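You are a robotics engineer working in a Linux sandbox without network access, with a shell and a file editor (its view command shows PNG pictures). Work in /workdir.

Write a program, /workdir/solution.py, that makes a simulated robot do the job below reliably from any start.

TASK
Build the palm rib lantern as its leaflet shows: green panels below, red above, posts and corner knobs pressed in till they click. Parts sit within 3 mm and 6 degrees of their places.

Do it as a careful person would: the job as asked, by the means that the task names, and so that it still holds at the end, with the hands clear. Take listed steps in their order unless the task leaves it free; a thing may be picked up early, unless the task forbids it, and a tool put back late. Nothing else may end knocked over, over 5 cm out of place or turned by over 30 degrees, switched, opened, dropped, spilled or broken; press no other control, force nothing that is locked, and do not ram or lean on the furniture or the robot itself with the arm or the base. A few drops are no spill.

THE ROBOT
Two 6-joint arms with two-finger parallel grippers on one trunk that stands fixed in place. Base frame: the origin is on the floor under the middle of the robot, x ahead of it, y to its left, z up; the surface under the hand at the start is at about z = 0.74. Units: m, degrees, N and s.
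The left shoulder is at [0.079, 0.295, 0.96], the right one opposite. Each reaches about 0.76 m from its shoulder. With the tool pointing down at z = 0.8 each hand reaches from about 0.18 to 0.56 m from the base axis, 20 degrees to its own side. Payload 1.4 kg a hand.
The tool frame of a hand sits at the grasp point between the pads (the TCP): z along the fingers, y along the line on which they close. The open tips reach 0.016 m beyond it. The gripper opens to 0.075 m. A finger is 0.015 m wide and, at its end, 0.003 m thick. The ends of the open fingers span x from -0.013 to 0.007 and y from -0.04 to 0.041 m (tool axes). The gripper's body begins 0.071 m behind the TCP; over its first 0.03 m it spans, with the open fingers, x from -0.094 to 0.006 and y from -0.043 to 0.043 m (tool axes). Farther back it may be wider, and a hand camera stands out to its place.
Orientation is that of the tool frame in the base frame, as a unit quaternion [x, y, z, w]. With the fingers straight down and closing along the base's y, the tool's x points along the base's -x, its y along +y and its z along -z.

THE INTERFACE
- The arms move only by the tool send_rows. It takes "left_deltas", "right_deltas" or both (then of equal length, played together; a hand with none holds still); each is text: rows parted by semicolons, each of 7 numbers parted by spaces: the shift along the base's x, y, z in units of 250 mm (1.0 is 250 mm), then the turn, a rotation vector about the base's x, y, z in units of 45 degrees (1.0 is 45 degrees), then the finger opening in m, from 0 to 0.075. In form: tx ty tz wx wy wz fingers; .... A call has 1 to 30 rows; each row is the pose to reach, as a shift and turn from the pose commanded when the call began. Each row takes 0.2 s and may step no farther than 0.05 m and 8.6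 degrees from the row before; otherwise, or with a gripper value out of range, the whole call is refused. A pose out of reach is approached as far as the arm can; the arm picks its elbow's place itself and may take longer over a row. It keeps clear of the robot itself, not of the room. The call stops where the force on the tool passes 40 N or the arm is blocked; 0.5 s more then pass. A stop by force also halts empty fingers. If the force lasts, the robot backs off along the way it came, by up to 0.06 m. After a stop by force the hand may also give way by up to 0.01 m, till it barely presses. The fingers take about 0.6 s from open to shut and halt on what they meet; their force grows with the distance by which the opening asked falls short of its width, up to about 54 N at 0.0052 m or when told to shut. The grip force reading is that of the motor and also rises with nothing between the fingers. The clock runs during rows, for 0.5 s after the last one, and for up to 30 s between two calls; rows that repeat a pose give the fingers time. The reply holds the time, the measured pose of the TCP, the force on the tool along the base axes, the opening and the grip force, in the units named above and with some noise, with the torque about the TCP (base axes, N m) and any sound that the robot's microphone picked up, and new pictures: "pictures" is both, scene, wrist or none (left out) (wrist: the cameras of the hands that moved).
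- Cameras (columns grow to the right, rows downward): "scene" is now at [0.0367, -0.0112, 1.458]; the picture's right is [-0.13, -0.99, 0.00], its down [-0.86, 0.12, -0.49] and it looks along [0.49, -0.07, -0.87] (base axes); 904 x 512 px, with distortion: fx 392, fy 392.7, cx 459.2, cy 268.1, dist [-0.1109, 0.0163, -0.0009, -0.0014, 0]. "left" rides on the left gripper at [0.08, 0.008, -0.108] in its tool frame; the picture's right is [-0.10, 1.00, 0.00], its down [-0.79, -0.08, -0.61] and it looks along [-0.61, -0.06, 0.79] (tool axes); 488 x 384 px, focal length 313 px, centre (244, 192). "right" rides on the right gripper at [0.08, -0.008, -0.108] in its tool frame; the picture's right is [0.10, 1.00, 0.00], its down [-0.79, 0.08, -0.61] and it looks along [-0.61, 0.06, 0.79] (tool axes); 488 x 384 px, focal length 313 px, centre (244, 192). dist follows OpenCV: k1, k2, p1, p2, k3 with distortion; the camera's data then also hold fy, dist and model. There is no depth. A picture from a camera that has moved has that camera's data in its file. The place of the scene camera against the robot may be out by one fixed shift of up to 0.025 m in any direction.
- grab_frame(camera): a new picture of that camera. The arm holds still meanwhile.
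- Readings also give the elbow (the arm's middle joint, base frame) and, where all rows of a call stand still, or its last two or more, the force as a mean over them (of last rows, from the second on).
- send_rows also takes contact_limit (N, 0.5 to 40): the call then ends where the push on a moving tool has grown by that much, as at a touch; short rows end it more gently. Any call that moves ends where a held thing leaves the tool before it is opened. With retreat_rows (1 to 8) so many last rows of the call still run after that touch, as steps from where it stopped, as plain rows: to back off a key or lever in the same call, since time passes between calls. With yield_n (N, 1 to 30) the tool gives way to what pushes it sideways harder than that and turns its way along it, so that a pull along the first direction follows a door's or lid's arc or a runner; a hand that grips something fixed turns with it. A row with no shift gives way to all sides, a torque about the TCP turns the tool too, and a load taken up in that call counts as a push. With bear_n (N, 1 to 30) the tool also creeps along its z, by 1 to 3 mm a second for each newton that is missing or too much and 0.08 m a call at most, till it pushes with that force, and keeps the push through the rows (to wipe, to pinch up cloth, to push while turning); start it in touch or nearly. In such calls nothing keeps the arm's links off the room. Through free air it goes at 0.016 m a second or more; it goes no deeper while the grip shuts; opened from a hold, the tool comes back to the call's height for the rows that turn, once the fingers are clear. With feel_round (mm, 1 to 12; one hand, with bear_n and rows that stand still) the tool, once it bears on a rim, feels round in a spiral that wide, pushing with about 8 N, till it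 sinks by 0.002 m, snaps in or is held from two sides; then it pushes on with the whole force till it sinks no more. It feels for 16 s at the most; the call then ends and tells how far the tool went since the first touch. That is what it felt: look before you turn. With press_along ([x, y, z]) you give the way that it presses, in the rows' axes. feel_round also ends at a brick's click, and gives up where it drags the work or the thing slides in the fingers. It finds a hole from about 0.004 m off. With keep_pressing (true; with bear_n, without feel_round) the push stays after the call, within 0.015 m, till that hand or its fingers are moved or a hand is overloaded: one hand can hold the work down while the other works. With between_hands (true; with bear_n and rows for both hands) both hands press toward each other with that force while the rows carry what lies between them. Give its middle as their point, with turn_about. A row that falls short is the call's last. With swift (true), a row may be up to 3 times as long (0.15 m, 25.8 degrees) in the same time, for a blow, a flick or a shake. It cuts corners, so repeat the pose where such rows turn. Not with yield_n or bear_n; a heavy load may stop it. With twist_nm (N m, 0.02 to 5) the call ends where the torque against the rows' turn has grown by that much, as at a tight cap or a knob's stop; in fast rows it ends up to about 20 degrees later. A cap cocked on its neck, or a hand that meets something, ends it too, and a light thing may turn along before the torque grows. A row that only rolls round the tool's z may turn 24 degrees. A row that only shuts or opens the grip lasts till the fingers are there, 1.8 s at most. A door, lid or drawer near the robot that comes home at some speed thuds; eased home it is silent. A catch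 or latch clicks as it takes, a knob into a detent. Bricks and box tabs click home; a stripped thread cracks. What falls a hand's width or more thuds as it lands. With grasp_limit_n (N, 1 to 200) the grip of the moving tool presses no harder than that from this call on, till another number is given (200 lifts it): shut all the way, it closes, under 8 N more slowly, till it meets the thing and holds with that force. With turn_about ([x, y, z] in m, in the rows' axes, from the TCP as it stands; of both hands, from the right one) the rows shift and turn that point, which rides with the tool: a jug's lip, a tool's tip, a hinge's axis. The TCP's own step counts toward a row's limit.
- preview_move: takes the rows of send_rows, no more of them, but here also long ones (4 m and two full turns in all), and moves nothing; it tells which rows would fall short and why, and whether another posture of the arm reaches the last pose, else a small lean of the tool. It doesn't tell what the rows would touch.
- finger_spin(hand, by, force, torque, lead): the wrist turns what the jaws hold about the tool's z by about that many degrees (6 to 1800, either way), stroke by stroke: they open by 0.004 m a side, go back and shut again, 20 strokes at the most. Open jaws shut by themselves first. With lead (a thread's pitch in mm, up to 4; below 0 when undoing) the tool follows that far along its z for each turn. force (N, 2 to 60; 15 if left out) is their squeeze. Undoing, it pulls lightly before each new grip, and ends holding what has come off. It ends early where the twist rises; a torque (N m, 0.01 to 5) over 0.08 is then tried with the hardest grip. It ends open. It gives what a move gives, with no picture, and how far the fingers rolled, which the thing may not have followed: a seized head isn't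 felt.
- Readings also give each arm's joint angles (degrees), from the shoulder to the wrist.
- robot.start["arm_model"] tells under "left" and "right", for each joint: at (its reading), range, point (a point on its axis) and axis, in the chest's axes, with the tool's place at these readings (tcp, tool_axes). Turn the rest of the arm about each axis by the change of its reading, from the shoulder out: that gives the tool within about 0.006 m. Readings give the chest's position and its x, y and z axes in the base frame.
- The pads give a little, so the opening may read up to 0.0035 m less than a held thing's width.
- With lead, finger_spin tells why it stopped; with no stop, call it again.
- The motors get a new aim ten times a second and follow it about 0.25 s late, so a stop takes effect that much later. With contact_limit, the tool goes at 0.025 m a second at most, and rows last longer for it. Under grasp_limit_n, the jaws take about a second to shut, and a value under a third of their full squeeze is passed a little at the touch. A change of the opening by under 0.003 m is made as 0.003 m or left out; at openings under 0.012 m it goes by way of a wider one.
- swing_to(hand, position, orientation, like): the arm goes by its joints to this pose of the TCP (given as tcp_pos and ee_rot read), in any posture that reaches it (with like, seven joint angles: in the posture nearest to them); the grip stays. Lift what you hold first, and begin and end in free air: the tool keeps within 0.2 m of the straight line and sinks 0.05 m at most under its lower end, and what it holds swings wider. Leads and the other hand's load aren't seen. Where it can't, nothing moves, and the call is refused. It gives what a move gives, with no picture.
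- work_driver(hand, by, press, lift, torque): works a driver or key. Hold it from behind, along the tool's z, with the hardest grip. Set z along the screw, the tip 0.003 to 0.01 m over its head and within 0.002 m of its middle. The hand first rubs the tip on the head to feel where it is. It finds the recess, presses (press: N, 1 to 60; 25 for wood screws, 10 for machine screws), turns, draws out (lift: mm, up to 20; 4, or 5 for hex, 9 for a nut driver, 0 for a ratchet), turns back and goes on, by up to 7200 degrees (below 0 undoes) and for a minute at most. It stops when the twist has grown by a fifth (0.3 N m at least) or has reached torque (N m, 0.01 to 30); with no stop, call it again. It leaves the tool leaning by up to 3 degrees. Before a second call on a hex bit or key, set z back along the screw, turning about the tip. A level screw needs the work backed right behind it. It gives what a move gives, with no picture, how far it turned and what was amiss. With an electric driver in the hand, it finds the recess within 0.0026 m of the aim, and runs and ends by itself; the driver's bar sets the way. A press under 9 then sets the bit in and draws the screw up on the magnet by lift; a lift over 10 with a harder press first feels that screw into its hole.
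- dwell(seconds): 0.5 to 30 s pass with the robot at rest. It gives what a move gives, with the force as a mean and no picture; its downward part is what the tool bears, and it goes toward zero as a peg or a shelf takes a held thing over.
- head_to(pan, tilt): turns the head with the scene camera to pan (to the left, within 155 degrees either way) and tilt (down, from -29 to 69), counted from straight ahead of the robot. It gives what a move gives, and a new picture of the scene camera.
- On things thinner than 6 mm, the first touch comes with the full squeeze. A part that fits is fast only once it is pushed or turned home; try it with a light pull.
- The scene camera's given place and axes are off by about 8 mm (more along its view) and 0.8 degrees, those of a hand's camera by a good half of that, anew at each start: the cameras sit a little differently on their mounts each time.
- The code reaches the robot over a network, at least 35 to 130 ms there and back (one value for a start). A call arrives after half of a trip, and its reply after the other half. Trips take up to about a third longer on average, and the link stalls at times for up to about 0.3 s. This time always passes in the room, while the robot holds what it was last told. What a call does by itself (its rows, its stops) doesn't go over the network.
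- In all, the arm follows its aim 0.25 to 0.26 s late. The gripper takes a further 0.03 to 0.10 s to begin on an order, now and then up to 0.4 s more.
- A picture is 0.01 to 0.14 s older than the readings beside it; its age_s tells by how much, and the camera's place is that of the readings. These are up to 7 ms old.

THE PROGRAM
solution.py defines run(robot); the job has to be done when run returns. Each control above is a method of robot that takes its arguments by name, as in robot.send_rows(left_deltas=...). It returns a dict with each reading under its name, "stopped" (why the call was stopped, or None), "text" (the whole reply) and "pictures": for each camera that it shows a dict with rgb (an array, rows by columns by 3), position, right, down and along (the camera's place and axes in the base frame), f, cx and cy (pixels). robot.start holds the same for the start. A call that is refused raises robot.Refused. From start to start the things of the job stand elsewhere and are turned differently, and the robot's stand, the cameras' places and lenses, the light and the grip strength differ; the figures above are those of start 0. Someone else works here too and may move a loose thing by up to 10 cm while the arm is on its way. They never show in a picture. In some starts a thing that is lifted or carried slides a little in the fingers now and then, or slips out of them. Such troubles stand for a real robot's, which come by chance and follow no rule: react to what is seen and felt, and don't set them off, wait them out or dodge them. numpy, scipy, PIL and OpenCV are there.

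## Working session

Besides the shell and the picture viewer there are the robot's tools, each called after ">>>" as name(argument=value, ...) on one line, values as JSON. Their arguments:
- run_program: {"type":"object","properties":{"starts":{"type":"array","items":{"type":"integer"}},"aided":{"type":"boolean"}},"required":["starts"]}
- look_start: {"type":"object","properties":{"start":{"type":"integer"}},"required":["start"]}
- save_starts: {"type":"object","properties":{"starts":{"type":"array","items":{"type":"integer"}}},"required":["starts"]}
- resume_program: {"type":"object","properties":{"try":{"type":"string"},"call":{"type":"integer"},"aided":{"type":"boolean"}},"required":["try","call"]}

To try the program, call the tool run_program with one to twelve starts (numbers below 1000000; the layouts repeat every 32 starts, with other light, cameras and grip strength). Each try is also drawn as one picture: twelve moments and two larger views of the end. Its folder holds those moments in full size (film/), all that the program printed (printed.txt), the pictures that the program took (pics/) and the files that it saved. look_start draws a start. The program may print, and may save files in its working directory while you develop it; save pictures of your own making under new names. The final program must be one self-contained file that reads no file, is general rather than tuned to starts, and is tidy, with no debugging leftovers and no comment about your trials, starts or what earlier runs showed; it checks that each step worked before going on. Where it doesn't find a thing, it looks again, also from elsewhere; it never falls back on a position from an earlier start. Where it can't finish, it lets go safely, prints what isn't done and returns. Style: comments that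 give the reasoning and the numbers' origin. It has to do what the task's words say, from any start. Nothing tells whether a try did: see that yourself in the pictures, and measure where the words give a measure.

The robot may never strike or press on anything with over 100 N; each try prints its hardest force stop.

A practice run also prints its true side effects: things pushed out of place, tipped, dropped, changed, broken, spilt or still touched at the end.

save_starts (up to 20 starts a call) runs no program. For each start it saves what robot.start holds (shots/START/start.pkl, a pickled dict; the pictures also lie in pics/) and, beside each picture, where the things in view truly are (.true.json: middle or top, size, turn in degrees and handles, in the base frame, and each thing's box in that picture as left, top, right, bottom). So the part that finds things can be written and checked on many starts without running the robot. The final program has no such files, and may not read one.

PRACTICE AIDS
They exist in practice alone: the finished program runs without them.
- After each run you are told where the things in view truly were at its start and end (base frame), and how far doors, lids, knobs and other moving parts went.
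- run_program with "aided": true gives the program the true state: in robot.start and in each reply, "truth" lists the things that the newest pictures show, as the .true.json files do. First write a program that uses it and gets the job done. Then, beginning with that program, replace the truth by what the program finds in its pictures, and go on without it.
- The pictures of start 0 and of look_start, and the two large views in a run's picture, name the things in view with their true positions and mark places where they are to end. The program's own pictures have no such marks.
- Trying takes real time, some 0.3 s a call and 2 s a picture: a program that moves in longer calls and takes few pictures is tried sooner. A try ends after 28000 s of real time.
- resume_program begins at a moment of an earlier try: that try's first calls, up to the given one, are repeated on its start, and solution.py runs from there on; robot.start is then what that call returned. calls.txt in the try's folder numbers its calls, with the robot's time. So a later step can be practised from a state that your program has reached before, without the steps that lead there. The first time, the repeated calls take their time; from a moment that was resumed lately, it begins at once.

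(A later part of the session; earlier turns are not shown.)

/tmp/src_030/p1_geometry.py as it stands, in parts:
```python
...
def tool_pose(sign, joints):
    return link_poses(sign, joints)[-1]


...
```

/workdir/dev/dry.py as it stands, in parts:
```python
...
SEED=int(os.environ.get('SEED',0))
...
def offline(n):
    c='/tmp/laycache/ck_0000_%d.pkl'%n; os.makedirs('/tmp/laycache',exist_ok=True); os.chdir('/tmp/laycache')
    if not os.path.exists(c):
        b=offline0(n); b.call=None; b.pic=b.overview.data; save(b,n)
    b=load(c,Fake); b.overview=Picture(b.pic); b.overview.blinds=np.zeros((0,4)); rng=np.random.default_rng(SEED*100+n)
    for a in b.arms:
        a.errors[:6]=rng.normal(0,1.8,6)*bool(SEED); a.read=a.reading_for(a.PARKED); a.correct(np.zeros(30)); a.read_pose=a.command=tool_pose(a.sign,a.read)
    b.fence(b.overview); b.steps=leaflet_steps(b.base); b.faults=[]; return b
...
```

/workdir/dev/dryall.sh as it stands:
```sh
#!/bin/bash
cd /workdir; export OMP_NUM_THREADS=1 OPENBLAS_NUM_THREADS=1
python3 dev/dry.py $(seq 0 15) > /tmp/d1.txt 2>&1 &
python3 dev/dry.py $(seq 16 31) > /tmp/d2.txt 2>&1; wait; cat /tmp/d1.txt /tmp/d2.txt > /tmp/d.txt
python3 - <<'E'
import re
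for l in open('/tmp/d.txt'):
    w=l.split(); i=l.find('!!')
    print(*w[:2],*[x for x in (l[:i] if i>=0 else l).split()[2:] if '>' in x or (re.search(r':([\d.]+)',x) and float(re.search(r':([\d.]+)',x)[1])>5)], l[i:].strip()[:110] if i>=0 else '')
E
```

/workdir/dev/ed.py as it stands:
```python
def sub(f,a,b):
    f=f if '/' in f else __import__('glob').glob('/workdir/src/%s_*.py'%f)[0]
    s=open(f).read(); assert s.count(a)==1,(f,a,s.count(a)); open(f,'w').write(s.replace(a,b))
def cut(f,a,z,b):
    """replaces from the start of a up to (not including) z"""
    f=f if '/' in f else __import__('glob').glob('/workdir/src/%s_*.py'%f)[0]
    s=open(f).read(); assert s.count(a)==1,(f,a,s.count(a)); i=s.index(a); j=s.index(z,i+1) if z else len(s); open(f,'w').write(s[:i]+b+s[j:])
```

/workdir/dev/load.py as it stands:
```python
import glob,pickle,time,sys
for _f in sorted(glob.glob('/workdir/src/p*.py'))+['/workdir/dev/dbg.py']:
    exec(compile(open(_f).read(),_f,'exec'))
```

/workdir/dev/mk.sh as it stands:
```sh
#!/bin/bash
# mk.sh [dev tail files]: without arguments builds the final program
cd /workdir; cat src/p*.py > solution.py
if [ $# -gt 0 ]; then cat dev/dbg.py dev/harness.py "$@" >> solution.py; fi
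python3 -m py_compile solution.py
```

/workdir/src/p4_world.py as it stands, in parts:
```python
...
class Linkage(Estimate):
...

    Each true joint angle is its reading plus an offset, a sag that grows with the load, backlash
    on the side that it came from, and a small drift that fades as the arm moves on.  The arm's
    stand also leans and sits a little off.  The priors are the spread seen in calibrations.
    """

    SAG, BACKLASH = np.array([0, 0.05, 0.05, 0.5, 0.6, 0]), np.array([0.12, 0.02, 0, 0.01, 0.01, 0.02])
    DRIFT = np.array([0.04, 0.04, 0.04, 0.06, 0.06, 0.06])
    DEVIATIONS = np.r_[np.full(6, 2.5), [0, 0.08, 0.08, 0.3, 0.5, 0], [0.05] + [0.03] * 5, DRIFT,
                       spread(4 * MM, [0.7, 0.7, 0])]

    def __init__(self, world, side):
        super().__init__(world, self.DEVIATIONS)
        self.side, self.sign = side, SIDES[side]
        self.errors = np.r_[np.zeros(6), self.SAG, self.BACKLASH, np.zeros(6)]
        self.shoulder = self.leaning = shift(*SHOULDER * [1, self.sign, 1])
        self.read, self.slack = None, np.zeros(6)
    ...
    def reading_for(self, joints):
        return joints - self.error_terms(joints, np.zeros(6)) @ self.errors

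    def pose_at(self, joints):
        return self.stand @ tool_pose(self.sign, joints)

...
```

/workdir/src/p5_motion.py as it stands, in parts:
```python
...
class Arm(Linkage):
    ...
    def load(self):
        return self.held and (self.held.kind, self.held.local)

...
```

View /tmp/m.png

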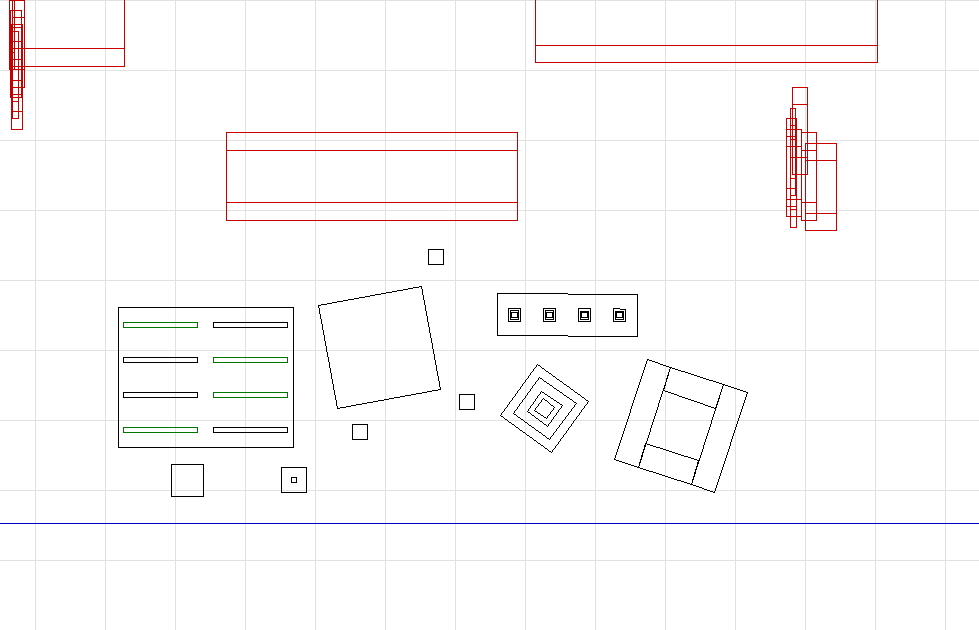

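```bash
cd /workdir; export OMP_NUM_THREADS=1 OPENBLAS_NUM_THREADS=1; cat > /tmp/t.py <<'EOF'
exec(open('/workdir/dev/replay.py').read())
E=[]
for f in glob.glob('/workdir/runs/0[23][90]_*/ck_*_end.pkl'):
    b=load(f,Fake)
    for a in b.arms:
        q=np.array([-20,25,135,32,95,-15.]); d=(tool_pose(a.sign,a.reading_for(q))[:3,3]-a.pose_at(q)[:3,3])*1e3
        q2=np.array([2,82,34,9,90,0.]); d2=(tool_pose(a.sign,a.reading_for(q2))[:3,3]-a.pose_at(q2)[:3,3])*1e3
        E.append((a.side,a.errors.copy(),a.leaning.copy())); print(f.split('/')[3],a.side[0],a.errors[:6].round(1),d.round(0),d2.round(0))
pickle.dump(E,open('/workdir/dev/cals.pkl','wb'))
EOF
python3 /tmp/t.py
```

```text
030_start18 l [-0.2  0.2  0.2 -0.1  1.  -1.9] [-1. -4.  2.] [ 0. -7.  4.]
030_start18 r [-0.1 -0.4  0.6 -2.4 -2.3 -0.4] [-7. -4.  4.] [-2. -5. -4.]
030_start30 l [-1.   0.7  0.3  2.8  0.6  0. ] [11.  3. -1.] [  7. -14.  15.]
030_start30 r [ 1.6  0.3  0.5 -1.4  1.7 -0.9] [-1. -0.  0.] [  2. -15.  -0.]
030_start21 l [ 0.8  0.5 -0.2 -4.  -0.6 -0.2] [-16.  -2.   6.] [ -9.  11. -10.]
030_start21 r [-0.3  0.4  0.2 -1.6  1.8  0.4] [-3.  6.  2.] [-2.  8. -3.]
029_start12 l [ 0.7 -0.2  0.  -3.2  0.1 -2.4] [-8. -3.  5.] [-3.  8. -7.]
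029_start12 r [-0.5  0.6  0.8 -1.1  0.3 -2. ] [-0.  2.  1.] [-0.  8.  0.]
030_start26 l [ 2.7  0.2  0.  -2.5  2.4  3. ] [-9. -4.  4.] [-3. 24. -7.]
030_start26 r [-1.7 -0.1  0.2  4.  -0.7  3.3] [13. -4. -1.] [10. 19. 21.]
029_start2 l [-0.8  0.5  0.3  1.3  0.8  0.6] [ 9.  2. -1.] [  8. -10.  10.]
029_start2 r [ 1.4  0.2  0.6 -2.4  1.   1.4] [-4.  1.  2.] [  0. -13.  -4.]
029_start17 l [ 0.2  0.5 -0.2 -0.5  1.4  0.2] [-1.  1.  2.] [2. 3. 2.]
029_start17 r [ 0.1  0.4 -0.1 -0.9 -0.3 -2.7] [-3.  3.  2.] [1. 1. 1.]
030_start24 l [-0.6  0.5 -0.4  4.1 -0.9 -0.8] [10.  7. -0.] [10. -5. 19.]
030_start24 r [ 0.3  0.3  0.1  1.  -0.5 -3.3] [ 3. -0.  0.] [ 6. -1.  7.]
030_start25 l [ 1.5  0.1 -0.  -1.2  0.6 -2.1] [-6. -1.  3.] [ 1. 15.  0.]
030_start25 r [-1.5  0.2  0.6  2.4 -1.7  1. ] [10. -5. -1.] [ 8. 15. 15.]
030_start23 l [ 0.9  0.2  0.3 -2.4  0.6 -1.8] [-6. -2.  4.] [-2.  8. -4.]
030_start23 r [-0.6 -0.1  0.1 -0.2  0.4  3.9] [0. 0. 1.] [2. 6. 3.]
030_start19 l [ 0.3  0.3  0.6 -0.8 -1.   1.3] [-2.  3.  2.] [2. 5. 3.]
030_start19 r [0.  0.5 0.1 1.  1.  3.8] [ 5.  0. -1.] [7. 3. 9.]
029_start14 l [-0.3  1.3 -0.2  0.3 -0.4  2.7] [-3.  1.  1.] [ 1. -3.  5.]
029_start14 r [ 0.3  0.3  0.3 -2.  -0.2  2.1] [-5.  2.  3.] [ 0. -2. -2.]
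029_start13 l [ 0.7 -0.1  0.   4.4  2.3 -3.8] [15.  4. -2.] [13.  3. 20.]
029_start13 r [-0.   0.2  0.2  3.5 -0.6 -1. ] [13. -7. -1.] [13. -0. 19.]
030_start22 l [ 0.8  0.2  0.6 -1.1  2.8  1.2] [-0. -6.  2.] [0. 0. 1.]
030_start22 r [-0.6  0.5  0.1 -0.4 -3.5  2.7] [-5. -7.  4.] [ 1. -1.  3.]
029_start15 l [1.2 0.2 0.2 0.2 0.3 1.5] [2. 5. 1.] [ 7. 14.  6.]
029_start15 r [-1.1  0.5 -0.3  3.3 -0.4  0.8] [15. -1. -1.] [14. 14. 17.]
```

```bash
cd /workdir; export OMP_NUM_THREADS=1 OPENBLAS_NUM_THREADS=1; python3 - <<'EOF'
exec(open('/workdir/dev/ed.py').read())
sub('p4','np.r_[np.full(6, 2.5), [0','np.r_[[1.8, 1, 1, 2.5, 2.5, 2.5], [0')
sub('dev/dry.py',"a.errors[:6]=rng.normal(0,1.8,6)*bool(SEED); a.read","a.errors=a.errors if not SEED else pickle.load(open('/workdir/dev/cals.pkl','rb'))[SEED-1][1].copy(); a.read")
EOF
for s in 5 23 15 9; do echo seed $s; SEED=$s dev/dryall.sh | grep -e '!!' -e ':[1-9][0-9]\.' -e Error; done
```

```text
seed 5
5 6s rooR:0.0/10>440,-560 basL:0.3/10>340,15 knoL:11.4/10>320,-179 
16 4s canR:0.0/10>380,-379 knoL:0.0/10>340,380 knoR:0.0/10>480,-79 basL:0.2/10>350,0 cupL:5.6/45>320,-159 knoR:16.0/52>440,-379 
seed 23
16 4s canR:0.0/10>380,-379 knoL:0.0/10>340,380 knoR:0.0/10>480,-79 basL:0.2/10>350,0 cupL:5.5/45>320,-159 knoR:15.9/52>440,-379 
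seed 15
16 3s canR:0.0/10>380,-379 knoL:0.0/10>340,380 knoR:0.0/10>480,-79 basL:0.2/10>350,0 cupL:5.5/45>320,-159 knoR:15.9/52>440,-379 
seed 9
5 4s rooR:0.0/10>440,-560 basL:0.3/10>340,15 knoL:10.0/52>380,-239 
16 3s canR:0.0/10>380,-379 knoL:0.0/10>340,380 knoR:0.0/10>480,-79 basL:0.2/10>350,0 cupL:5.6/45>320,-159 knoR:16.0/52>440,-379 
26 5s knoL:0.0/10>320,560 knoR:0.0/10>420,-379 basL:0.3/10>310,30 cupL:11.7/30>460,560 
```

```bash
cd /workdir; dev/mk.sh dev/x4.py
```

```text
(no output)
```

>>> run_program(starts=[16,20,26,27,31,3,4,5,6,8,10,28], aided=true)

```text
start 16: the program ran to its end; ended at 2292 s after 766 calls; force stops 0; side effects: none; picture: runs/032_start16/film.png
truly, at the start (base frame, m): lantern base middle [0.517, 0.083, 0.752], turned -94.0 degrees; candle cup middle [0.701, 0.265, 0.751], turned 138.0 degrees; battery candle middle [0.318, -0.004, 0.771], turned -86.0 degrees; green woven panel middle [0.435, 0.419, 0.776], turned -90.0 degrees; green woven panel middle [0.485, 0.291, 0.776], turned -90.0 degrees; green woven panel middle [0.585, 0.419, 0.776], turned -90.0 degrees; green woven panel middle [0.535, 0.291, 0.776], turned -90.0 degrees; red woven panel middle [0.485, 0.419, 0.776], turned -90.0 degrees; red woven panel middle [0.435, 0.291, 0.776], turned -90.0 degrees; red woven panel middle [0.535, 0.419, 0.776], turned -90.0 degrees; red woven panel middle [0.585, 0.291, 0.776], turned -90.0 degrees; top frame middle [0.466, -0.244, 0.745], turned -149.0 degrees; lantern roof middle [0.348, 0.205, 0.765], turned -14.0 degrees; grooved post middle [0.6, -0.085, 0.829], turned -90.0 degrees; corner knob middle [0.382, 0.091, 0.752], turned -101.0 degrees; grooved post middle [0.6, -0.135,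 0.829], turned -90.0 degrees
truly, at the end (base frame, m): lantern base middle [0.365, 0.008, 0.752], turned -89.0 degrees; battery candle middle [0.364, 0.007, 0.791], turned -89.0 degrees; green woven panel middle [0.423, 0.009, 0.794], turned 91.0 degrees; green woven panel middle [0.366, -0.051, 0.794], turned 1.0 degrees; green woven panel middle [0.307, 0.007, 0.794], turned 91.0 degrees; red woven panel middle [0.423, 0.009, 0.854], turned 91.0 degrees; red woven panel middle [0.366, -0.051, 0.854], turned 1.0 degrees; red woven panel middle [0.308, 0.007, 0.854], turned -89.0 degrees; top frame middle [0.365, 0.007, 0.891], turned -89.0 degrees; lantern roof middle [0.335, 0.285, 0.765], turned -15.0 degrees; grooved post middle [0.306, 0.065, 0.829], turned -89.0 degrees; corner knob middle [0.422, 0.066, 0.908], turned -100.0 degrees; corner knob middle [0.308, -0.051, 0.908], turned 21.0 degrees; grooved post middle [0.308, -0.051, 0.829], turned -89.0 degrees; corner knob middle [0.424, -0.05, 0.908], turned -83.0 degrees; grooved post middle [0.424, -0.05, 0.829], turned -89.0 degrees

start 20: the program ran to its end; ended at 2344 s after 792 calls; force stops 0; side effects: none; picture: runs/032_start20/film.png
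truly, at the start (base frame, m): lantern base middle [0.486, -0.067, 0.752], turned -97.0 degrees; candle cup middle [0.274, 0.136, 0.751], turned -144.0 degrees; battery candle middle [0.333, -0.021, 0.771], turned -81.0 degrees; green woven panel middle [0.335, 0.269, 0.776], turned -90.0 degrees; green woven panel middle [0.385, 0.141, 0.776], turned -90.0 degrees; green woven panel middle [0.485, 0.269, 0.776], turned -90.0 degrees; green woven panel middle [0.435, 0.141, 0.776], turned -90.0 degrees; red woven panel middle [0.385, 0.269, 0.776], turned -90.0 degrees; red woven panel middle [0.335, 0.141, 0.776], turned -90.0 degrees; red woven panel middle [0.435, 0.269, 0.776], turned -90.0 degrees; red woven panel middle [0.485, 0.141, 0.776], turned -90.0 degrees; top frame middle [0.343, -0.456, 0.745], turned -92.0 degrees; lantern roof middle [0.327, -0.179, 0.765], turned 86.0 degrees; grooved post middle [0.5, -0.235, 0.829], turned -90.0 degrees; corner knob middle [0.409, 0.051, 0.752], turned -156.0 degrees; grooved post middle [0.5, -0.285, 0.829], turned -90.0 degrees
truly, at the end (base frame, m): lantern base middle [0.361, -0.031, 0.752], turned -90.0 degrees; battery candle middle [0.361, -0.032, 0.791], turned -90.0 degrees; green woven panel middle [0.361, -0.089, 0.794], turned 0.0 degrees; green woven panel middle [0.361, 0.027, 0.794], turned 0.0 degrees; green woven panel middle [0.303, -0.031, 0.794], turned -90.0 degrees; red woven panel middle [0.362, -0.089, 0.854], turned 0.0 degrees; red woven panel middle [0.303, -0.031, 0.854], turned -90.0 degrees; red woven panel middle [0.361, 0.027, 0.854], turned 0.0 degrees; top frame middle [0.36, -0.031, 0.891], turned 0.0 degrees; lantern roof middle [0.361, -0.031, 0.913], turned 90.0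 degrees; grooved post middle [0.419, 0.027, 0.829], turned -90.0 degrees; corner knob middle [0.303, 0.027, 0.908], turned -124.0 degrees; grooved post middle [0.419, -0.089, 0.829], turned -90.0 degrees; corner knob middle [0.419, 0.027, 0.908], turned -152.0 degrees; grooved post middle [0.303, 0.027, 0.829], turned 0.0 degrees; corner knob middle [0.303, -0.089, 0.908], turned 48.0 degrees

start 26: the program ran to its end; ended at 433 s after 194 calls; force stops 0; side effects: none; picture: runs/032_start26/film.png
truly, at the start (base frame, m): lantern base middle [0.404, 0.108, 0.752], turned -170.0 degrees; candle cup middle [0.213, 0.38, 0.751], turned 155.0 degrees; battery candle middle [0.214, 0.229, 0.771], turned 124.0 degrees; green woven panel middle [0.285, 0.419, 0.776], turned -90.0 degrees; green woven panel middle [0.335, 0.291, 0.776], turned -90.0 degrees; green woven panel middle [0.435, 0.419, 0.776], turned -90.0 degrees; green woven panel middle [0.385, 0.291, 0.776], turned -90.0 degrees; red woven panel middle [0.335, 0.419, 0.776], turned -90.0 degrees; red woven panel middle [0.285, 0.291, 0.776], turned -90.0 degrees; red woven panel middle [0.385, 0.419, 0.776], turned -90.0 degrees; red woven panel middle [0.435, 0.291, 0.776], turned -90.0 degrees; top frame middle [0.292, -0.322, 0.745], turned 162.0 degrees; lantern roof middle [0.316, -0.127, 0.765], turned 54.0 degrees; grooved post middle [0.45, -0.085, 0.829], turned -90.0 degrees; corner knob middle [0.534, 0.028, 0.752], turned -103.0 degrees; grooved post middle [0.45, -0.135, 0.829], turned -90.0 degrees
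truly, at the end (base frame, m): lantern base middle [0.323, 0.042, 0.752], turned -177.0 degrees; candle cup middle [0.213, 0.38, 0.751], turned 155.0 degrees; battery candle middle [0.214, 0.229, 0.771], turned 124.0 degrees; green woven panel middle [0.285, 0.419, 0.776], turned -90.0 degrees; green woven panel middle [0.335, 0.291, 0.776], turned -90.0 degrees; green woven panel middle [0.435, 0.419, 0.776], turned -90.0 degrees; green woven panel middle [0.385, 0.291, 0.776], turned -90.0 degrees; red woven panel middle [0.335, 0.419, 0.776], turned -90.0 degrees; red woven panel middle [0.285, 0.289, 0.776], turned -90.0 degrees; red woven panel middle [0.385, 0.419, 0.776], turned -90.0 degrees; red woven panel middle [0.435, 0.291, 0.776], turned -90.0 degrees; top frame middle [0.292, -0.322, 0.745], turned 162.0 degrees; lantern roof middle [0.316, -0.127, 0.765], turned 54.0 degrees; grooved post middle [0.45, -0.085, 0.829], turned -90.0 degrees; corner knob middle [0.534, 0.028, 0.752], turned -103.0 degrees; grooved post middle [0.45, -0.135, 0.829], turned -90.0 degrees

start 27: the program ran to its end; ended at 2436 s after 844 calls; force stops 0; side effects: none; picture: runs/032_start27/film.png
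truly, at the start (base frame, m): lantern base middle [0.464, 0.127, 0.752], turned 81.0 degrees; candle cup middle [0.268, 0.247, 0.751], turned -92.0 degrees; battery candle middle [0.31, 0.149, 0.771], turned 23.0 degrees; green woven panel middle [0.335, 0.419, 0.776], turned -90.0 degrees; green woven panel middle [0.385, 0.291, 0.776], turned -90.0 degrees; green woven panel middle [0.485, 0.419, 0.776], turned -90.0 degrees; green woven panel middle [0.435, 0.291, 0.776], turned -90.0 degrees; red woven panel middle [0.385, 0.419, 0.776], turned -90.0 degrees; red woven panel middle [0.335, 0.291, 0.776], turned -90.0 degrees; red woven panel middle [0.435, 0.419, 0.776], turned -90.0 degrees; red woven panel middle [0.485, 0.291, 0.776], turned -90.0 degrees; top frame middle [0.316, -0.279, 0.745], turned -95.0 degrees; lantern roof middle [0.296, -0.029, 0.765], turned 67.0 degrees; grooved post middle [0.5, -0.085, 0.829], turned -90.0 degrees; corner knob middle [0.252, 0.097, 0.752], turned -18.0 degrees; grooved post middle [0.5, -0.135, 0.829], turned -90.0 degrees
truly, at the end (base frame, m): lantern base middle [0.347, -0.019, 0.752], turned 91.0 degrees; battery candle middle [0.346, -0.019, 0.791], turned 12.0 degrees; green woven panel middle [0.405, -0.018, 0.794], turned 91.0 degrees; green woven panel middle [0.347, 0.039, 0.794], turned 0.0 degrees; green woven panel middle [0.349, -0.078, 0.794], turned -179.0 degrees; green woven panel middle [0.289, -0.02, 0.794], turned -89.0 degrees; red woven panel middle [0.406, -0.018, 0.854], turned 91.0 degrees; red woven panel middle [0.346, 0.04, 0.854], turned 1.0 degrees; red woven panel middle [0.348, -0.076, 0.854], turned -179.0 degrees; red woven panel middle [0.289, -0.019, 0.854], turned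 -89.0 degrees; top frame middle [0.348, -0.019, 0.891], turned 1.0 degrees; lantern roof middle [0.347, -0.019, 0.913], turned 0.0 degrees; grooved post middle [0.406, -0.076, 0.829], turned -89.0 degrees; corner knob middle [0.29, -0.078, 0.908], turned -17.0 degrees; grooved post middle [0.404, 0.04, 0.829], turned -89.0 degrees; corner knob middle [0.288, 0.038, 0.908], turned -136.0 degrees

start 31: the program ran to its end; ended at 2495 s after 834 calls; force stops 0; side effects: none; picture: runs/032_start31/film.png
truly, at the start (base frame, m): lantern base middle [0.415, 0.089, 0.752], turned -85.0 degrees; candle cup middle [0.27, 0.084, 0.751], turned -37.0 degrees; battery candle middle [0.266, -0.124, 0.771], turned 95.0 degrees; green woven panel middle [0.335, 0.369, 0.776], turned -90.0 degrees; green woven panel middle [0.385, 0.241, 0.776], turned -90.0 degrees; green woven panel middle [0.485, 0.369, 0.776], turned -90.0 degrees; green woven panel middle [0.435, 0.241, 0.776], turned -90.0 degrees; red woven panel middle [0.385, 0.369, 0.776], turned -90.0 degrees; red woven panel middle [0.335, 0.241, 0.776], turned -90.0 degrees; red woven panel middle [0.435, 0.369, 0.776], turned -90.0 degrees; red woven panel middle [0.485, 0.241, 0.776], turned -90.0 degrees; top frame middle [0.358, -0.303, 0.745], turned 85.0 degrees; lantern roof middle [0.366, -0.094, 0.765], turned 178.0 degrees; grooved post middle [0.5, -0.135, 0.829], turned -90.0 degrees; corner knob middle [0.47, -0.069, 0.752], turned -113.0 degrees; grooved post middle [0.5, -0.185, 0.829], turned -90.0 degrees
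truly, at the end (base frame, m): lantern base middle [0.343, 0.007, 0.752], turned -92.0 degrees; candle cup middle [0.342, 0.008, 0.767], turned -21.0 degrees; battery candle middle [0.342, 0.007, 0.791], turned 92.0 degrees; green woven panel middle [0.345, 0.065, 0.794], turned 178.0 degrees; green woven panel middle [0.285, 0.009, 0.794], turned 88.0 degrees; red woven panel middle [0.345, 0.064, 0.854], turned 178.0 degrees; red woven panel middle [0.284, 0.009, 0.854], turned 88.0 degrees; top frame middle [0.343, 0.007, 0.891], turned 178.0 degrees; lantern roof middle [0.344, 0.007, 0.913], turned -92.0 degrees; corner knob middle [0.287, 0.067, 0.908], turned -66.0 degrees; grooved post middle [0.403, 0.063, 0.829], turned -2.0 degrees; corner knob middle [0.283, -0.049, 0.908], turned 160.0 degrees; grooved post middle [0.283, -0.049, 0.829], turned -2.0 degrees; corner knob middle [0.403, 0.063, 0.908], turned 170.0 degrees; grooved post middle [0.287, 0.067, 0.829], turned -2.0 degrees; corner knob middle [0.399, -0.053, 0.908], turned 141.0 degrees

start 3: the program ran to its end; ended at 2623 s after 896 calls; force stops 0; side effects: none; picture: runs/032_start3/film.png
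truly, at the start (base frame, m): lantern base middle [0.491, 0.181, 0.752], turned -90.0 degrees; candle cup middle [0.641, 0.194, 0.751], turned -81.0 degrees; battery candle middle [0.368, 0.188, 0.771], turned 141.0 degrees; green woven panel middle [0.435, 0.469, 0.776], turned -90.0 degrees; green woven panel middle [0.485, 0.341, 0.776], turned -90.0 degrees; green woven panel middle [0.585, 0.469, 0.776], turned -90.0 degrees; green woven panel middle [0.535, 0.341, 0.776], turned -90.0 degrees; red woven panel middle [0.485, 0.469, 0.776], turned -90.0 degrees; red woven panel middle [0.435, 0.341, 0.776], turned -90.0 degrees; red woven panel middle [0.535, 0.469, 0.776], turned -90.0 degrees; red woven panel middle [0.585, 0.341, 0.776], turned -90.0 degrees; top frame middle [0.385, -0.206, 0.745], turned -77.0 degrees; lantern roof middle [0.371, -0.036, 0.765], turned -82.0 degrees; grooved post middle [0.6, -0.035, 0.829], turned -90.0 degrees; corner knob middle [0.549, -0.028, 0.752], turned 155.0 degrees; grooved post middle [0.6, -0.085, 0.829], turned -90.0 degrees
truly, at the end (base frame, m): lantern base middle [0.358, 0.003, 0.752], turned -90.0 degrees; candle cup middle [0.357, 0.003, 0.767], turned -109.0 degrees; battery candle middle [0.357, 0.003, 0.791], turned 112.0 degrees; green woven panel middle [0.415, 0.003, 0.794], turned 90.0 degrees; green woven panel middle [0.358, -0.055, 0.794], turned -179.0 degrees; green woven panel middle [0.299, 0.003, 0.794], turned 90.0 degrees; green woven panel middle [0.357, 0.061, 0.794], turned 180.0 degrees; red woven panel middle [0.358, -0.055, 0.854], turned -180.0 degrees; red woven panel middle [0.416, 0.003, 0.854], turned 90.0 degrees; red woven panel middle [0.357, 0.061, 0.854], turned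 -180.0 degrees; red woven panel middle [0.3, 0.003, 0.854], turned 90.0 degrees; top frame middle [0.358, 0.004, 0.891], turned 0.0 degrees; lantern roof middle [0.358, 0.004, 0.913], turned -90.0 degrees; grooved post middle [0.299, 0.061, 0.829], turned -179.0 degrees; corner knob middle [0.3, -0.055, 0.908], turned 170.0 degrees; grooved post middle [0.3, -0.055, 0.829], turned -89.0 degrees

start 4: the program ran to its end; ended at 2375 s after 792 calls; force stops 0; side effects: none; picture: runs/032_start4/film.png
truly, at the start (base frame, m): lantern base middle [0.569, 0.162, 0.752], turned -109.0 degrees; candle cup middle [0.353, 0.392, 0.751], turned 122.0 degrees; battery candle middle [0.362, 0.318, 0.771], turned -32.0 degrees; green woven panel middle [0.435, 0.469, 0.776], turned -90.0 degrees; green woven panel middle [0.485, 0.341, 0.776], turned -90.0 degrees; green woven panel middle [0.585, 0.469, 0.776], turned -90.0 degrees; green woven panel middle [0.535, 0.341, 0.776], turned -90.0 degrees; red woven panel middle [0.485, 0.469, 0.776], turned -90.0 degrees; red woven panel middle [0.435, 0.341, 0.776], turned -90.0 degrees; red woven panel middle [0.535, 0.469, 0.776], turned -90.0 degrees; red woven panel middle [0.585, 0.341, 0.776], turned -90.0 degrees; top frame middle [0.426, -0.299, 0.745], turned 20.0 degrees; lantern roof middle [0.383, 0.113, 0.765], turned 137.0 degrees; grooved post middle [0.6, -0.035, 0.829], turned -90.0 degrees; corner knob middle [0.31, -0.037, 0.752], turned 113.0 degrees; grooved post middle [0.6, -0.085, 0.829], turned -90.0 degrees
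truly, at the end (base frame, m): lantern base middle [0.362, 0.008, 0.752], turned -89.0 degrees; candle cup middle [0.361, 0.008, 0.767], turned 61.0 degrees; battery candle middle [0.361, 0.008, 0.791], turned -77.0 degrees; green woven panel middle [0.42, 0.008, 0.794], turned 91.0 degrees; green woven panel middle [0.361, 0.066, 0.794], turned -180.0 degrees; green woven panel middle [0.304, 0.007, 0.794], turned 91.0 degrees; green woven panel middle [0.362, -0.05, 0.794], turned -180.0 degrees; red woven panel middle [0.361, 0.066, 0.854], turned -180.0 degrees; red woven panel middle [0.42, 0.008, 0.854], turned 91.0 degrees; red woven panel middle [0.362, -0.05, 0.854], turned -179.0 degrees; red woven panel middle [0.304, 0.008, 0.854], turned 91.0 degrees; top frame middle [0.362, 0.008, 0.891], turned 91.0 degrees; lantern roof middle [0.39, -0.555, 0.765], turned 47.0 degrees; grooved post middle [0.304, -0.05, 0.829], turned 1.0 degrees; corner knob middle [0.42, -0.049, 0.908], turned 98.0 degrees; grooved post middle [0.42, -0.049, 0.829], turned -89.0 degrees

start 5: the program ran to its end; ended at 2365 s after 807 calls; force stops 0; side effects: none; picture: runs/032_start5/film.png
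truly, at the start (base frame, m): lantern base middle [0.447, -0.006, 0.752], turned -89.0 degrees; candle cup middle [0.237, 0.328, 0.751], turned 85.0 degrees; battery candle middle [0.419, -0.12, 0.771], turned -2.0 degrees; green woven panel middle [0.335, 0.319, 0.776], turned -90.0 degrees; green woven panel middle [0.385, 0.191, 0.776], turned -90.0 degrees; green woven panel middle [0.485, 0.319, 0.776], turned -90.0 degrees; green woven panel middle [0.435, 0.191, 0.776], turned -90.0 degrees; red woven panel middle [0.385, 0.319, 0.776], turned -90.0 degrees; red woven panel middle [0.335, 0.191, 0.776], turned -90.0 degrees; red woven panel middle [0.435, 0.319, 0.776], turned -90.0 degrees; red woven panel middle [0.485, 0.191, 0.776], turned -90.0 degrees; top frame middle [0.318, -0.424, 0.745], turned 17.0 degrees; lantern roof middle [0.283, -0.066, 0.765], turned -44.0 degrees; grooved post middle [0.5, -0.185, 0.829], turned -90.0 degrees; corner knob middle [0.541, -0.456, 0.752], turned -150.0 degrees; grooved post middle [0.5, -0.235, 0.829], turned -90.0 degrees
truly, at the end (base frame, m): lantern base middle [0.343, 0.01, 0.752], turned -90.0 degrees; battery candle middle [0.342, 0.01, 0.791], turned 15.0 degrees; green woven panel middle [0.4, 0.01, 0.794], turned -90.0 degrees; green woven panel middle [0.284, 0.009, 0.794], turned 90.0 degrees; green woven panel middle [0.343, -0.049, 0.794], turned 0.0 degrees; red woven panel middle [0.401, 0.009, 0.854], turned -90.0 degrees; red woven panel middle [0.284, 0.01, 0.854], turned 90.0 degrees; red woven panel middle [0.343, -0.048, 0.854], turned 0.0 degrees; top frame middle [0.343, 0.01, 0.891], turned 90.0 degrees; lantern roof middle [0.408, -0.569, 0.765], turned -134.0 degrees;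 grooved post middle [0.401, -0.048, 0.829], turned -89.0 degrees; corner knob middle [0.401, -0.048, 0.908], turned -104.0 degrees; corner knob middle [0.285, -0.049, 0.908], turned -138.0 degrees; grooved post middle [0.285, -0.049, 0.829], turned 0.0 degrees; corner knob middle [0.19, -0.249, 0.752], turned -173.0 degrees; grooved post middle [0.284, 0.067, 0.829], turned 0.0 degrees

start 6: the program ran to its end; ended at 2484 s after 830 calls; force stops 0; side effects: none; picture: runs/032_start6/film.png
truly, at the start (base frame, m): lantern base middle [0.54, -0.062, 0.752], turned -90.0 degrees; candle cup middle [0.326, -0.018, 0.751], turned 0.0 degrees; battery candle middle [0.263, -0.013, 0.771], turned -114.0 degrees; green woven panel middle [0.385, 0.269, 0.776], turned -90.0 degrees; green woven panel middle [0.435, 0.141, 0.776], turned -90.0 degrees; green woven panel middle [0.535, 0.269, 0.776], turned -90.0 degrees; green woven panel middle [0.485, 0.141, 0.776], turned -90.0 degrees; red woven panel middle [0.435, 0.269, 0.776], turned -90.0 degrees; red woven panel middle [0.385, 0.141, 0.776], turned -90.0 degrees; red woven panel middle [0.485, 0.269, 0.776], turned -90.0 degrees; red woven panel middle [0.535, 0.141, 0.776], turned -90.0 degrees; top frame middle [0.37, -0.398, 0.745], turned 123.0 degrees; lantern roof middle [0.319, -0.175, 0.765], turned -112.0 degrees; grooved post middle [0.55, -0.235, 0.829], turned -90.0 degrees; corner knob middle [0.444, 0.053, 0.752], turned 60.0 degrees; grooved post middle [0.55, -0.285, 0.829], turned -90.0 degrees
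truly, at the end (base frame, m): lantern base middle [0.36, -0.028, 0.752], turned -90.0 degrees; battery candle middle [0.36, -0.03, 0.791], turned -72.0 degrees; green woven panel middle [0.359, -0.086, 0.794], turned 0.0 degrees; green woven panel middle [0.418, -0.028, 0.794], turned -90.0 degrees; green woven panel middle [0.302, -0.028, 0.794], turned -90.0 degrees; red woven panel middle [0.359, -0.086, 0.854], turned 0.0 degrees; red woven panel middle [0.418, -0.029, 0.854], turned -90.0 degrees; red woven panel middle [0.301, -0.027, 0.854], turned -90.0 degrees; red woven panel middle [0.36, 0.03, 0.854], turned 0.0 degrees; top frame middle [0.36, -0.028, 0.891], turned 180.0 degrees; lantern roof middle [0.36, -0.028, 0.913], turned -90.0 degrees; grooved post middle [0.418, 0.03, 0.829], turned -90.0 degrees; corner knob middle [0.418, 0.03, 0.908], turned 104.0 degrees; grooved post middle [0.418, -0.086, 0.829], turned -90.0 degrees; corner knob middle [0.302, 0.03, 0.908], turned -99.0 degrees; grooved post middle [0.302, 0.03, 0.829], turned 0.0 degrees

start 8: the program ran to its end; ended at 2404 s after 816 calls; force stops 0; side effects: none; picture: runs/032_start8/film.png
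truly, at the start (base frame, m): lantern base middle [0.518, 0.055, 0.752], turned 101.0 degrees; candle cup middle [0.373, 0.199, 0.751], turned 166.0 degrees; battery candle middle [0.636, -0.077, 0.771], turned 179.0 degrees; green woven panel middle [0.435, 0.369, 0.776], turned -90.0 degrees; green woven panel middle [0.485, 0.241, 0.776], turned -90.0 degrees; green woven panel middle [0.585, 0.369, 0.776], turned -90.0 degrees; green woven panel middle [0.535, 0.241, 0.776], turned -90.0 degrees; red woven panel middle [0.485, 0.369, 0.776], turned -90.0 degrees; red woven panel middle [0.435, 0.241, 0.776], turned -90.0 degrees; red woven panel middle [0.535, 0.369, 0.776], turned -90.0 degrees; red woven panel middle [0.585, 0.241, 0.776], turned -90.0 degrees; top frame middle [0.366, -0.368, 0.745], turned -173.0 degrees; lantern roof middle [0.412, -0.171, 0.765], turned -163.0 degrees; grooved post middle [0.6, -0.135, 0.829], turned -90.0 degrees; corner knob middle [0.655, -0.008, 0.752], turned 19.0 degrees; grooved post middle [0.6, -0.185, 0.829], turned -90.0 degrees
truly, at the end (base frame, m): lantern base middle [0.363, 0.004, 0.752], turned 92.0 degrees; battery candle middle [0.362, 0.004, 0.791], turned -138.0 degrees; green woven panel middle [0.365, -0.053, 0.794], turned -179.0 degrees; green woven panel middle [0.306, 0.003, 0.794], turned 91.0 degrees; green woven panel middle [0.361, 0.062, 0.794], turned 2.0 degrees; red woven panel middle [0.366, -0.054, 0.854], turned -178.0 degrees; red woven panel middle [0.362, 0.062, 0.854], turned -178.0 degrees; red woven panel middle [0.305, 0.003, 0.854], turned -88.0 degrees; top frame middle [0.363, 0.004, 0.891], turned -88.0 degrees; lantern roof middle [0.364, 0.004, 0.913], turned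 -178.0 degrees; grooved post middle [0.307, -0.056, 0.829], turned -88.0 degrees; corner knob middle [0.304, 0.06, 0.908], turned 50.0 degrees; grooved post middle [0.304, 0.06, 0.829], turned -89.0 degrees; corner knob middle [0.423, -0.052, 0.908], turned 92.0 degrees; grooved post middle [0.423, -0.052, 0.829], turned -89.0 degrees; corner knob middle [0.307, -0.056, 0.908], turned -163.0 degrees

start 10: the program ran to its end; ended at 2532 s after 830 calls; force stops 0; side effects: none; picture: runs/032_start10/film.png
truly, at the start (base frame, m): lantern base middle [0.492, 0.179, 0.752], turned 179.0 degrees; candle cup middle [0.269, 0.41, 0.751], turned 180.0 degrees; battery candle middle [0.247, 0.249, 0.771], turned 157.0 degrees; green woven panel middle [0.335, 0.469, 0.776], turned -90.0 degrees; green woven panel middle [0.385, 0.341, 0.776], turned -90.0 degrees; green woven panel middle [0.485, 0.469, 0.776], turned -90.0 degrees; green woven panel middle [0.435, 0.341, 0.776], turned -90.0 degrees; red woven panel middle [0.385, 0.469, 0.776], turned -90.0 degrees; red woven panel middle [0.335, 0.341, 0.776], turned -90.0 degrees; red woven panel middle [0.435, 0.469, 0.776], turned -90.0 degrees; red woven panel middle [0.485, 0.341, 0.776], turned -90.0 degrees; top frame middle [0.328, -0.228, 0.745], turned 170.0 degrees; lantern roof middle [0.4, 0.014, 0.765], turned -116.0 degrees; grooved post middle [0.5, -0.035, 0.829], turned -90.0 degrees; corner knob middle [0.339, 0.169, 0.752], turned 153.0 degrees; grooved post middle [0.5, -0.085, 0.829], turned -90.0 degrees
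truly, at the end (base frame, m): lantern base middle [0.353, 0.036, 0.752], turned -180.0 degrees; green woven panel middle [0.295, 0.035, 0.794], turned 90.0 degrees; green woven panel middle [0.352, 0.093, 0.794], turned -180.0 degrees; red woven panel middle [0.353, 0.094, 0.854], turned -180.0 degrees; red woven panel middle [0.295, 0.035, 0.854], turned 90.0 degrees; top frame middle [0.352, 0.036, 0.891], turned -90.0 degrees; lantern roof middle [0.352, 0.037, 0.913], turned -90.0 degrees; corner knob middle [0.295, -0.022, 0.908], turned 50.0 degrees; grooved post middle [0.411, 0.094, 0.829], turned -90.0 degrees; corner knob middle [0.295, 0.094, 0.908], turned 121.0 degrees; grooved post middle [0.295, -0.023, 0.829], turned 0.0 degrees; corner knob middle [0.411, -0.022, 0.908], turned -80.0 degrees; grooved post middle [0.295, 0.094, 0.829], turned 0.0 degrees; corner knob middle [0.411, 0.094, 0.908], turned -137.0 degrees

start 28: the program ran to its end; ended at 2632 s after 864 calls; force stops 0; side effects: none; picture: runs/032_start28/film.png
truly, at the start (base frame, m): lantern base middle [0.563, 0.157, 0.752], turned -91.0 degrees; candle cup middle [0.438, 0.2, 0.751], turned -23.0 degrees; battery candle middle [0.372, 0.414, 0.771], turned -118.0 degrees; green woven panel middle [0.435, 0.469, 0.776], turned -90.0 degrees; green woven panel middle [0.485, 0.341, 0.776], turned -90.0 degrees; green woven panel middle [0.585, 0.469, 0.776], turned -90.0 degrees; green woven panel middle [0.535, 0.341, 0.776], turned -90.0 degrees; red woven panel middle [0.485, 0.469, 0.776], turned -90.0 degrees; red woven panel middle [0.435, 0.341, 0.776], turned -90.0 degrees; red woven panel middle [0.535, 0.469, 0.776], turned -90.0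 degrees; red woven panel middle [0.585, 0.341, 0.776], turned -90.0 degrees; top frame middle [0.472, -0.244, 0.745], turned -109.0 degrees; lantern roof middle [0.376, 0.049, 0.765], turned 35.0 degrees; grooved post middle [0.6, -0.035, 0.829], turned -90.0 degrees; corner knob middle [0.524, -0.017, 0.752], turned 0.0 degrees; grooved post middle [0.6, -0.085, 0.829], turned -90.0 degrees
truly, at the end (base frame, m): lantern base middle [0.363, 0.028, 0.752], turned -91.0 degrees; green woven panel middle [0.304, 0.03, 0.794], turned 89.0 degrees; green woven panel middle [0.364, 0.086, 0.794], turned 178.0 degrees; red woven panel middle [0.364, 0.086, 0.854], turned 179.0 degrees; red woven panel middle [0.305, 0.03, 0.854], turned 89.0 degrees; top frame middle [0.363, 0.029, 0.891], turned -1.0 degrees; lantern roof middle [0.363, 0.03, 0.913], turned 89.0 degrees; grooved post middle [0.306, 0.087, 0.829], turned -91.0 degrees; corner knob middle [0.42, -0.031, 0.908], turned 1.0 degrees; grooved post middle [0.304, -0.029, 0.829], turned -1.0 degrees; corner knob middle [0.304, -0.029, 0.908], turned 162.0 degrees; corner knob middle [0.306, 0.087, 0.908], turned 151.0 degrees; grooved post middle [0.422, 0.085, 0.829], turned -91.0 degrees; corner knob middle [0.422, 0.085, 0.908], turned -97.0 degrees
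```

```bash
cd /workdir; for d in runs/032_*; do echo "--- $d"; grep -E "Trouble|stopped|hangs|lost:|GAVE|DONE|Not done|built|PECK|thud" $d/dev.txt | cut -c1-170 | uniq -c | head -24; done
```

```text
--- runs/032_start10
      1 Trouble: the candle has been moved.
      1      lower #275 to 10.0 push 0.0 PECK [1.43 0.82] -> [ 1.97 -1.08 14.67 -0.35 -0.09  0.06] F [1.1, 1.6, 3.5] op 17.3 gf 57.8
      1      lower #276 to 10.0 push 0.0 PECK [-1.43  0.82] -> [ 1.4  -0.1  14.86 -0.3  -0.25 -0.43] F [1.5, 2.9, 2.3] op 17.3 gf 57.8
      1      lower #277 to 10.0 push 0.0 PECK [-0.   -1.65] -> [-0.99 -0.5  10.83  0.01 -0.11 -0.06] F [0.2, 0.2, 0.8] op 17.3 gf 57.8
      1 ALL DONE
      1 The lantern is built.
--- runs/032_start16
      1 Trouble: the cup has shifted in the hand.
      1      lower #155 to 3.0 push 0.0 PECK [1.43 0.82] -> [ 1.31  2.14  6.45  0.24 -0.46  0.02] F [-0.7, 0.1, -0.4] op 43.0 gf 14.2
      1      lower #156 to 3.0 push 0.0 PECK [-1.43  0.82] -> [ 1.75 -0.45  6.59  0.43 -0.87 -0.09] F [0.0, 0.8, -0.5] op 43.0 gf 13.4
      1      lower #157 to 3.0 push 0.0 PECK [-0.   -1.65] -> [ 3.    0.54  5.06  0.21 -0.3   0.06] F [0.5, 0.2, -0.5] op 43.0 gf 13.7
      1      lower #322 to 10.0 push 0.0 PECK [1.43 0.82] -> [ 2.29  1.33 15.08  0.12 -0.28 -0.12] F [1.0, 3.8, 2.1] op 17.3 gf 56.3
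      1      lower #323 to 10.0 push 0.0 PECK [-1.43  0.82] -> [-0.99  0.55 11.32  0.06 -0.13 -0.26] F [-1.6, -2.4, -0.7] op 17.3 gf 55.6
      1      lower #750 to 8.0 push 0.0 PECK [1.43 0.82] -> [ 3.    0.93 13.55 -0.16 -1.08 -0.05] F [0.4, 0.0, 2.4] op 19.6 gf 56.3
      1      lower #751 to 8.0 push 0.0 PECK [-1.43  0.82] -> [-1.27 -0.41  8.82  0.09 -0.33  0.16] F [-0.9, 0.9, -0.1] op 19.6 gf 56.1
      6 Trouble: no knob can be reached.
      1 GAVE UP no headway with the knob
      1 Not done: 1 of 4 not put in: knob; 1 of 1 not put in: roof.
--- runs/032_start20
      1 Trouble: the candle has been moved.
      1 ALL DONE
      1 The lantern is built.
--- runs/032_start26
      1 Trouble: the knob has been moved.
      6 Trouble: the cup is not where it was.
      1 GAVE UP no headway with the cup
      1 Not done: 1 of 1 not put in: cup; 1 of 1 not put in: candle; 4 of 4 not put in: post; 4 of 4 not put in: green panel; 4 of 4 not put in: red panel; 1 of 1 not put in: top
--- runs/032_start27
      1      lower #763 to 8.0 push 0.0 PECK [1.43 0.82] -> [ 2.34 -0.06 13.52 -0.61 -0.28 -0.08] F [2.0, -2.5, 2.8] op 20.0 gf 52.9
      1      lower #764 to 8.0 push 0.0 PECK [-1.43  0.82] -> [-0.6   0.65  7.67 -0.14  0.13  0.06] F [0.9, -0.4, -0.4] op 20.0 gf 53.1
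      1      lower #797 to 8.0 push 0.0 PECK [1.43 0.82] -> [ 4.02 -0.65 13.61  0.09 -0.79  0.17] F [-0.3, -0.5, 2.4] op 19.6 gf 52.6
      1      lower #798 to 8.0 push 0.0 PECK [-1.43  0.82] -> [ 2.84  0.75 13.54  0.11 -0.97  0.23] F [-0.1, -0.4, 2.1] op 19.6 gf 53.4
      1      lower #799 to 8.0 push 0.0 PECK [-0.   -1.65] -> [-0.97 -0.82  8.53  0.24  0.01 -0.09] F [-0.5, 1.1, 0.3] op 19.6 gf 52.9
      1 ALL DONE
      1 The lantern is built.
--- runs/032_start28
      1      lower #349 to 10.0 push 0.0 PECK [1.43 0.82] -> [ 3.04 -1.55 13.5  -0.4  -0.5  -0.58] F [-0.9, 0.0, 0.9] op 17.1 gf 50.0
      1      lower #350 to 10.0 push 0.0 PECK [-1.43  0.82] -> [ 0.24  0.88 12.02 -0.04 -0.06  0.18] F [-2.4, 1.2, 1.4] op 17.1 gf 49.8
      1 ALL DONE
      1 The lantern is built.
--- runs/032_start3
      1 Trouble: the roof has been moved.
      1      lower #396 to 10.0 push 0.0 PECK [1.43 0.82] -> [-0.69  0.58  9.72 -0.24  0.08  0.07] F [1.3, 0.4, 0.3] op 17.2 gf 52.9
      1 ALL DONE
      1 The lantern is built.
--- runs/032_start31
      1 Trouble: the candle has been moved.
      1      lower #233 to 10.0 push 0.0 PECK [1.43 0.82] -> [ 2.02  2.03 15.03  0.33 -0.26  0.04] F [1.6, 0.6, 2.6] op 17.2 gf 52.2
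      1      lower #234 to 10.0 push 0.0 PECK [-1.43  0.82] -> [-0.09  1.2  14.76  0.35 -0.36 -0.08] F [0.6, 0.4, 2.4] op 17.2 gf 52.1
      1      lower #235 to 10.0 push 0.0 PECK [-0.   -1.65] -> [ 0.76 -1.19 11.36  0.22 -0.05 -0.1 ] F [2.4, 1.6, 0.7] op 17.2 gf 52.2
      1 ALL DONE
      1 The lantern is built.
--- runs/032_start4
      1   lost: ['knob']
      1 Trouble: the roof is not where it was.
     13   lost: ['knob']
      6 Trouble: no knob can be reached.
      1 GAVE UP no headway with the knob
      1 Not done: 1 of 4 not put in: knob; 1 of 1 not put in: roof.
--- runs/032_start5
      1    #599 send_rows {'stopped': 'stopped in row 5 (right hand): the held thing left the tool; the commanded pose is now the measured one'}
      1 Trouble: the fingers stand 0 mm apart, so do not hold the top frame.
      1      lower #690 to 8.0 push 0.0 PECK [1.43 0.82] -> [ 3.41  0.31 13.61  0.2  -0.68 -0.05] F [-3.5, -3.4, -0.2] op 19.6 gf 59.0
      1      lower #691 to 8.0 push 0.0 PECK [-1.43  0.82] -> [ 1.55  1.48 13.55 -0.11 -0.81  0.03] F [-0.7, -0.3, 1.8] op 19.6 gf 58.8
      1      lower #692 to 8.0 push 0.0 PECK [-0.   -1.65] -> [-1.    0.53  8.49 -0.05  0.03  0.1 ] F [5.2, 4.6, 1.2] op 19.6 gf 58.6
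      6 Trouble: the knob is not where it was.
      1 GAVE UP no headway with the knob
      1 Not done: 1 of 4 not put in: knob; 1 of 1 not put in: roof.
--- runs/032_start6
      1 Trouble: the candle is not where it was.
      1 ALL DONE
      1 The lantern is built.
--- runs/032_start8
      1      lower #648 to 8.0 push 0.0 PECK [1.43 0.82] -> [ 1.4   2.12 13.27  0.37 -0.43  0.2 ] F [-2.8, -1.9, -0.2] op 19.5 gf 55.3
      1      lower #649 to 8.0 push 0.0 PECK [-1.43  0.82] -> [-0.69  1.61 13.47  0.26 -0.46  0.08] F [1.0, 1.3, 3.7] op 19.5 gf 54.9
      1      lower #650 to 8.0 push 0.0 PECK [-0.   -1.65] -> [-0.91 -1.15  8.02 -0.02  0.19  0.16] F [0.3, 0.0, 0.4] op 19.5 gf 55.5
      1 ALL DONE
      1 The lantern is built.
```

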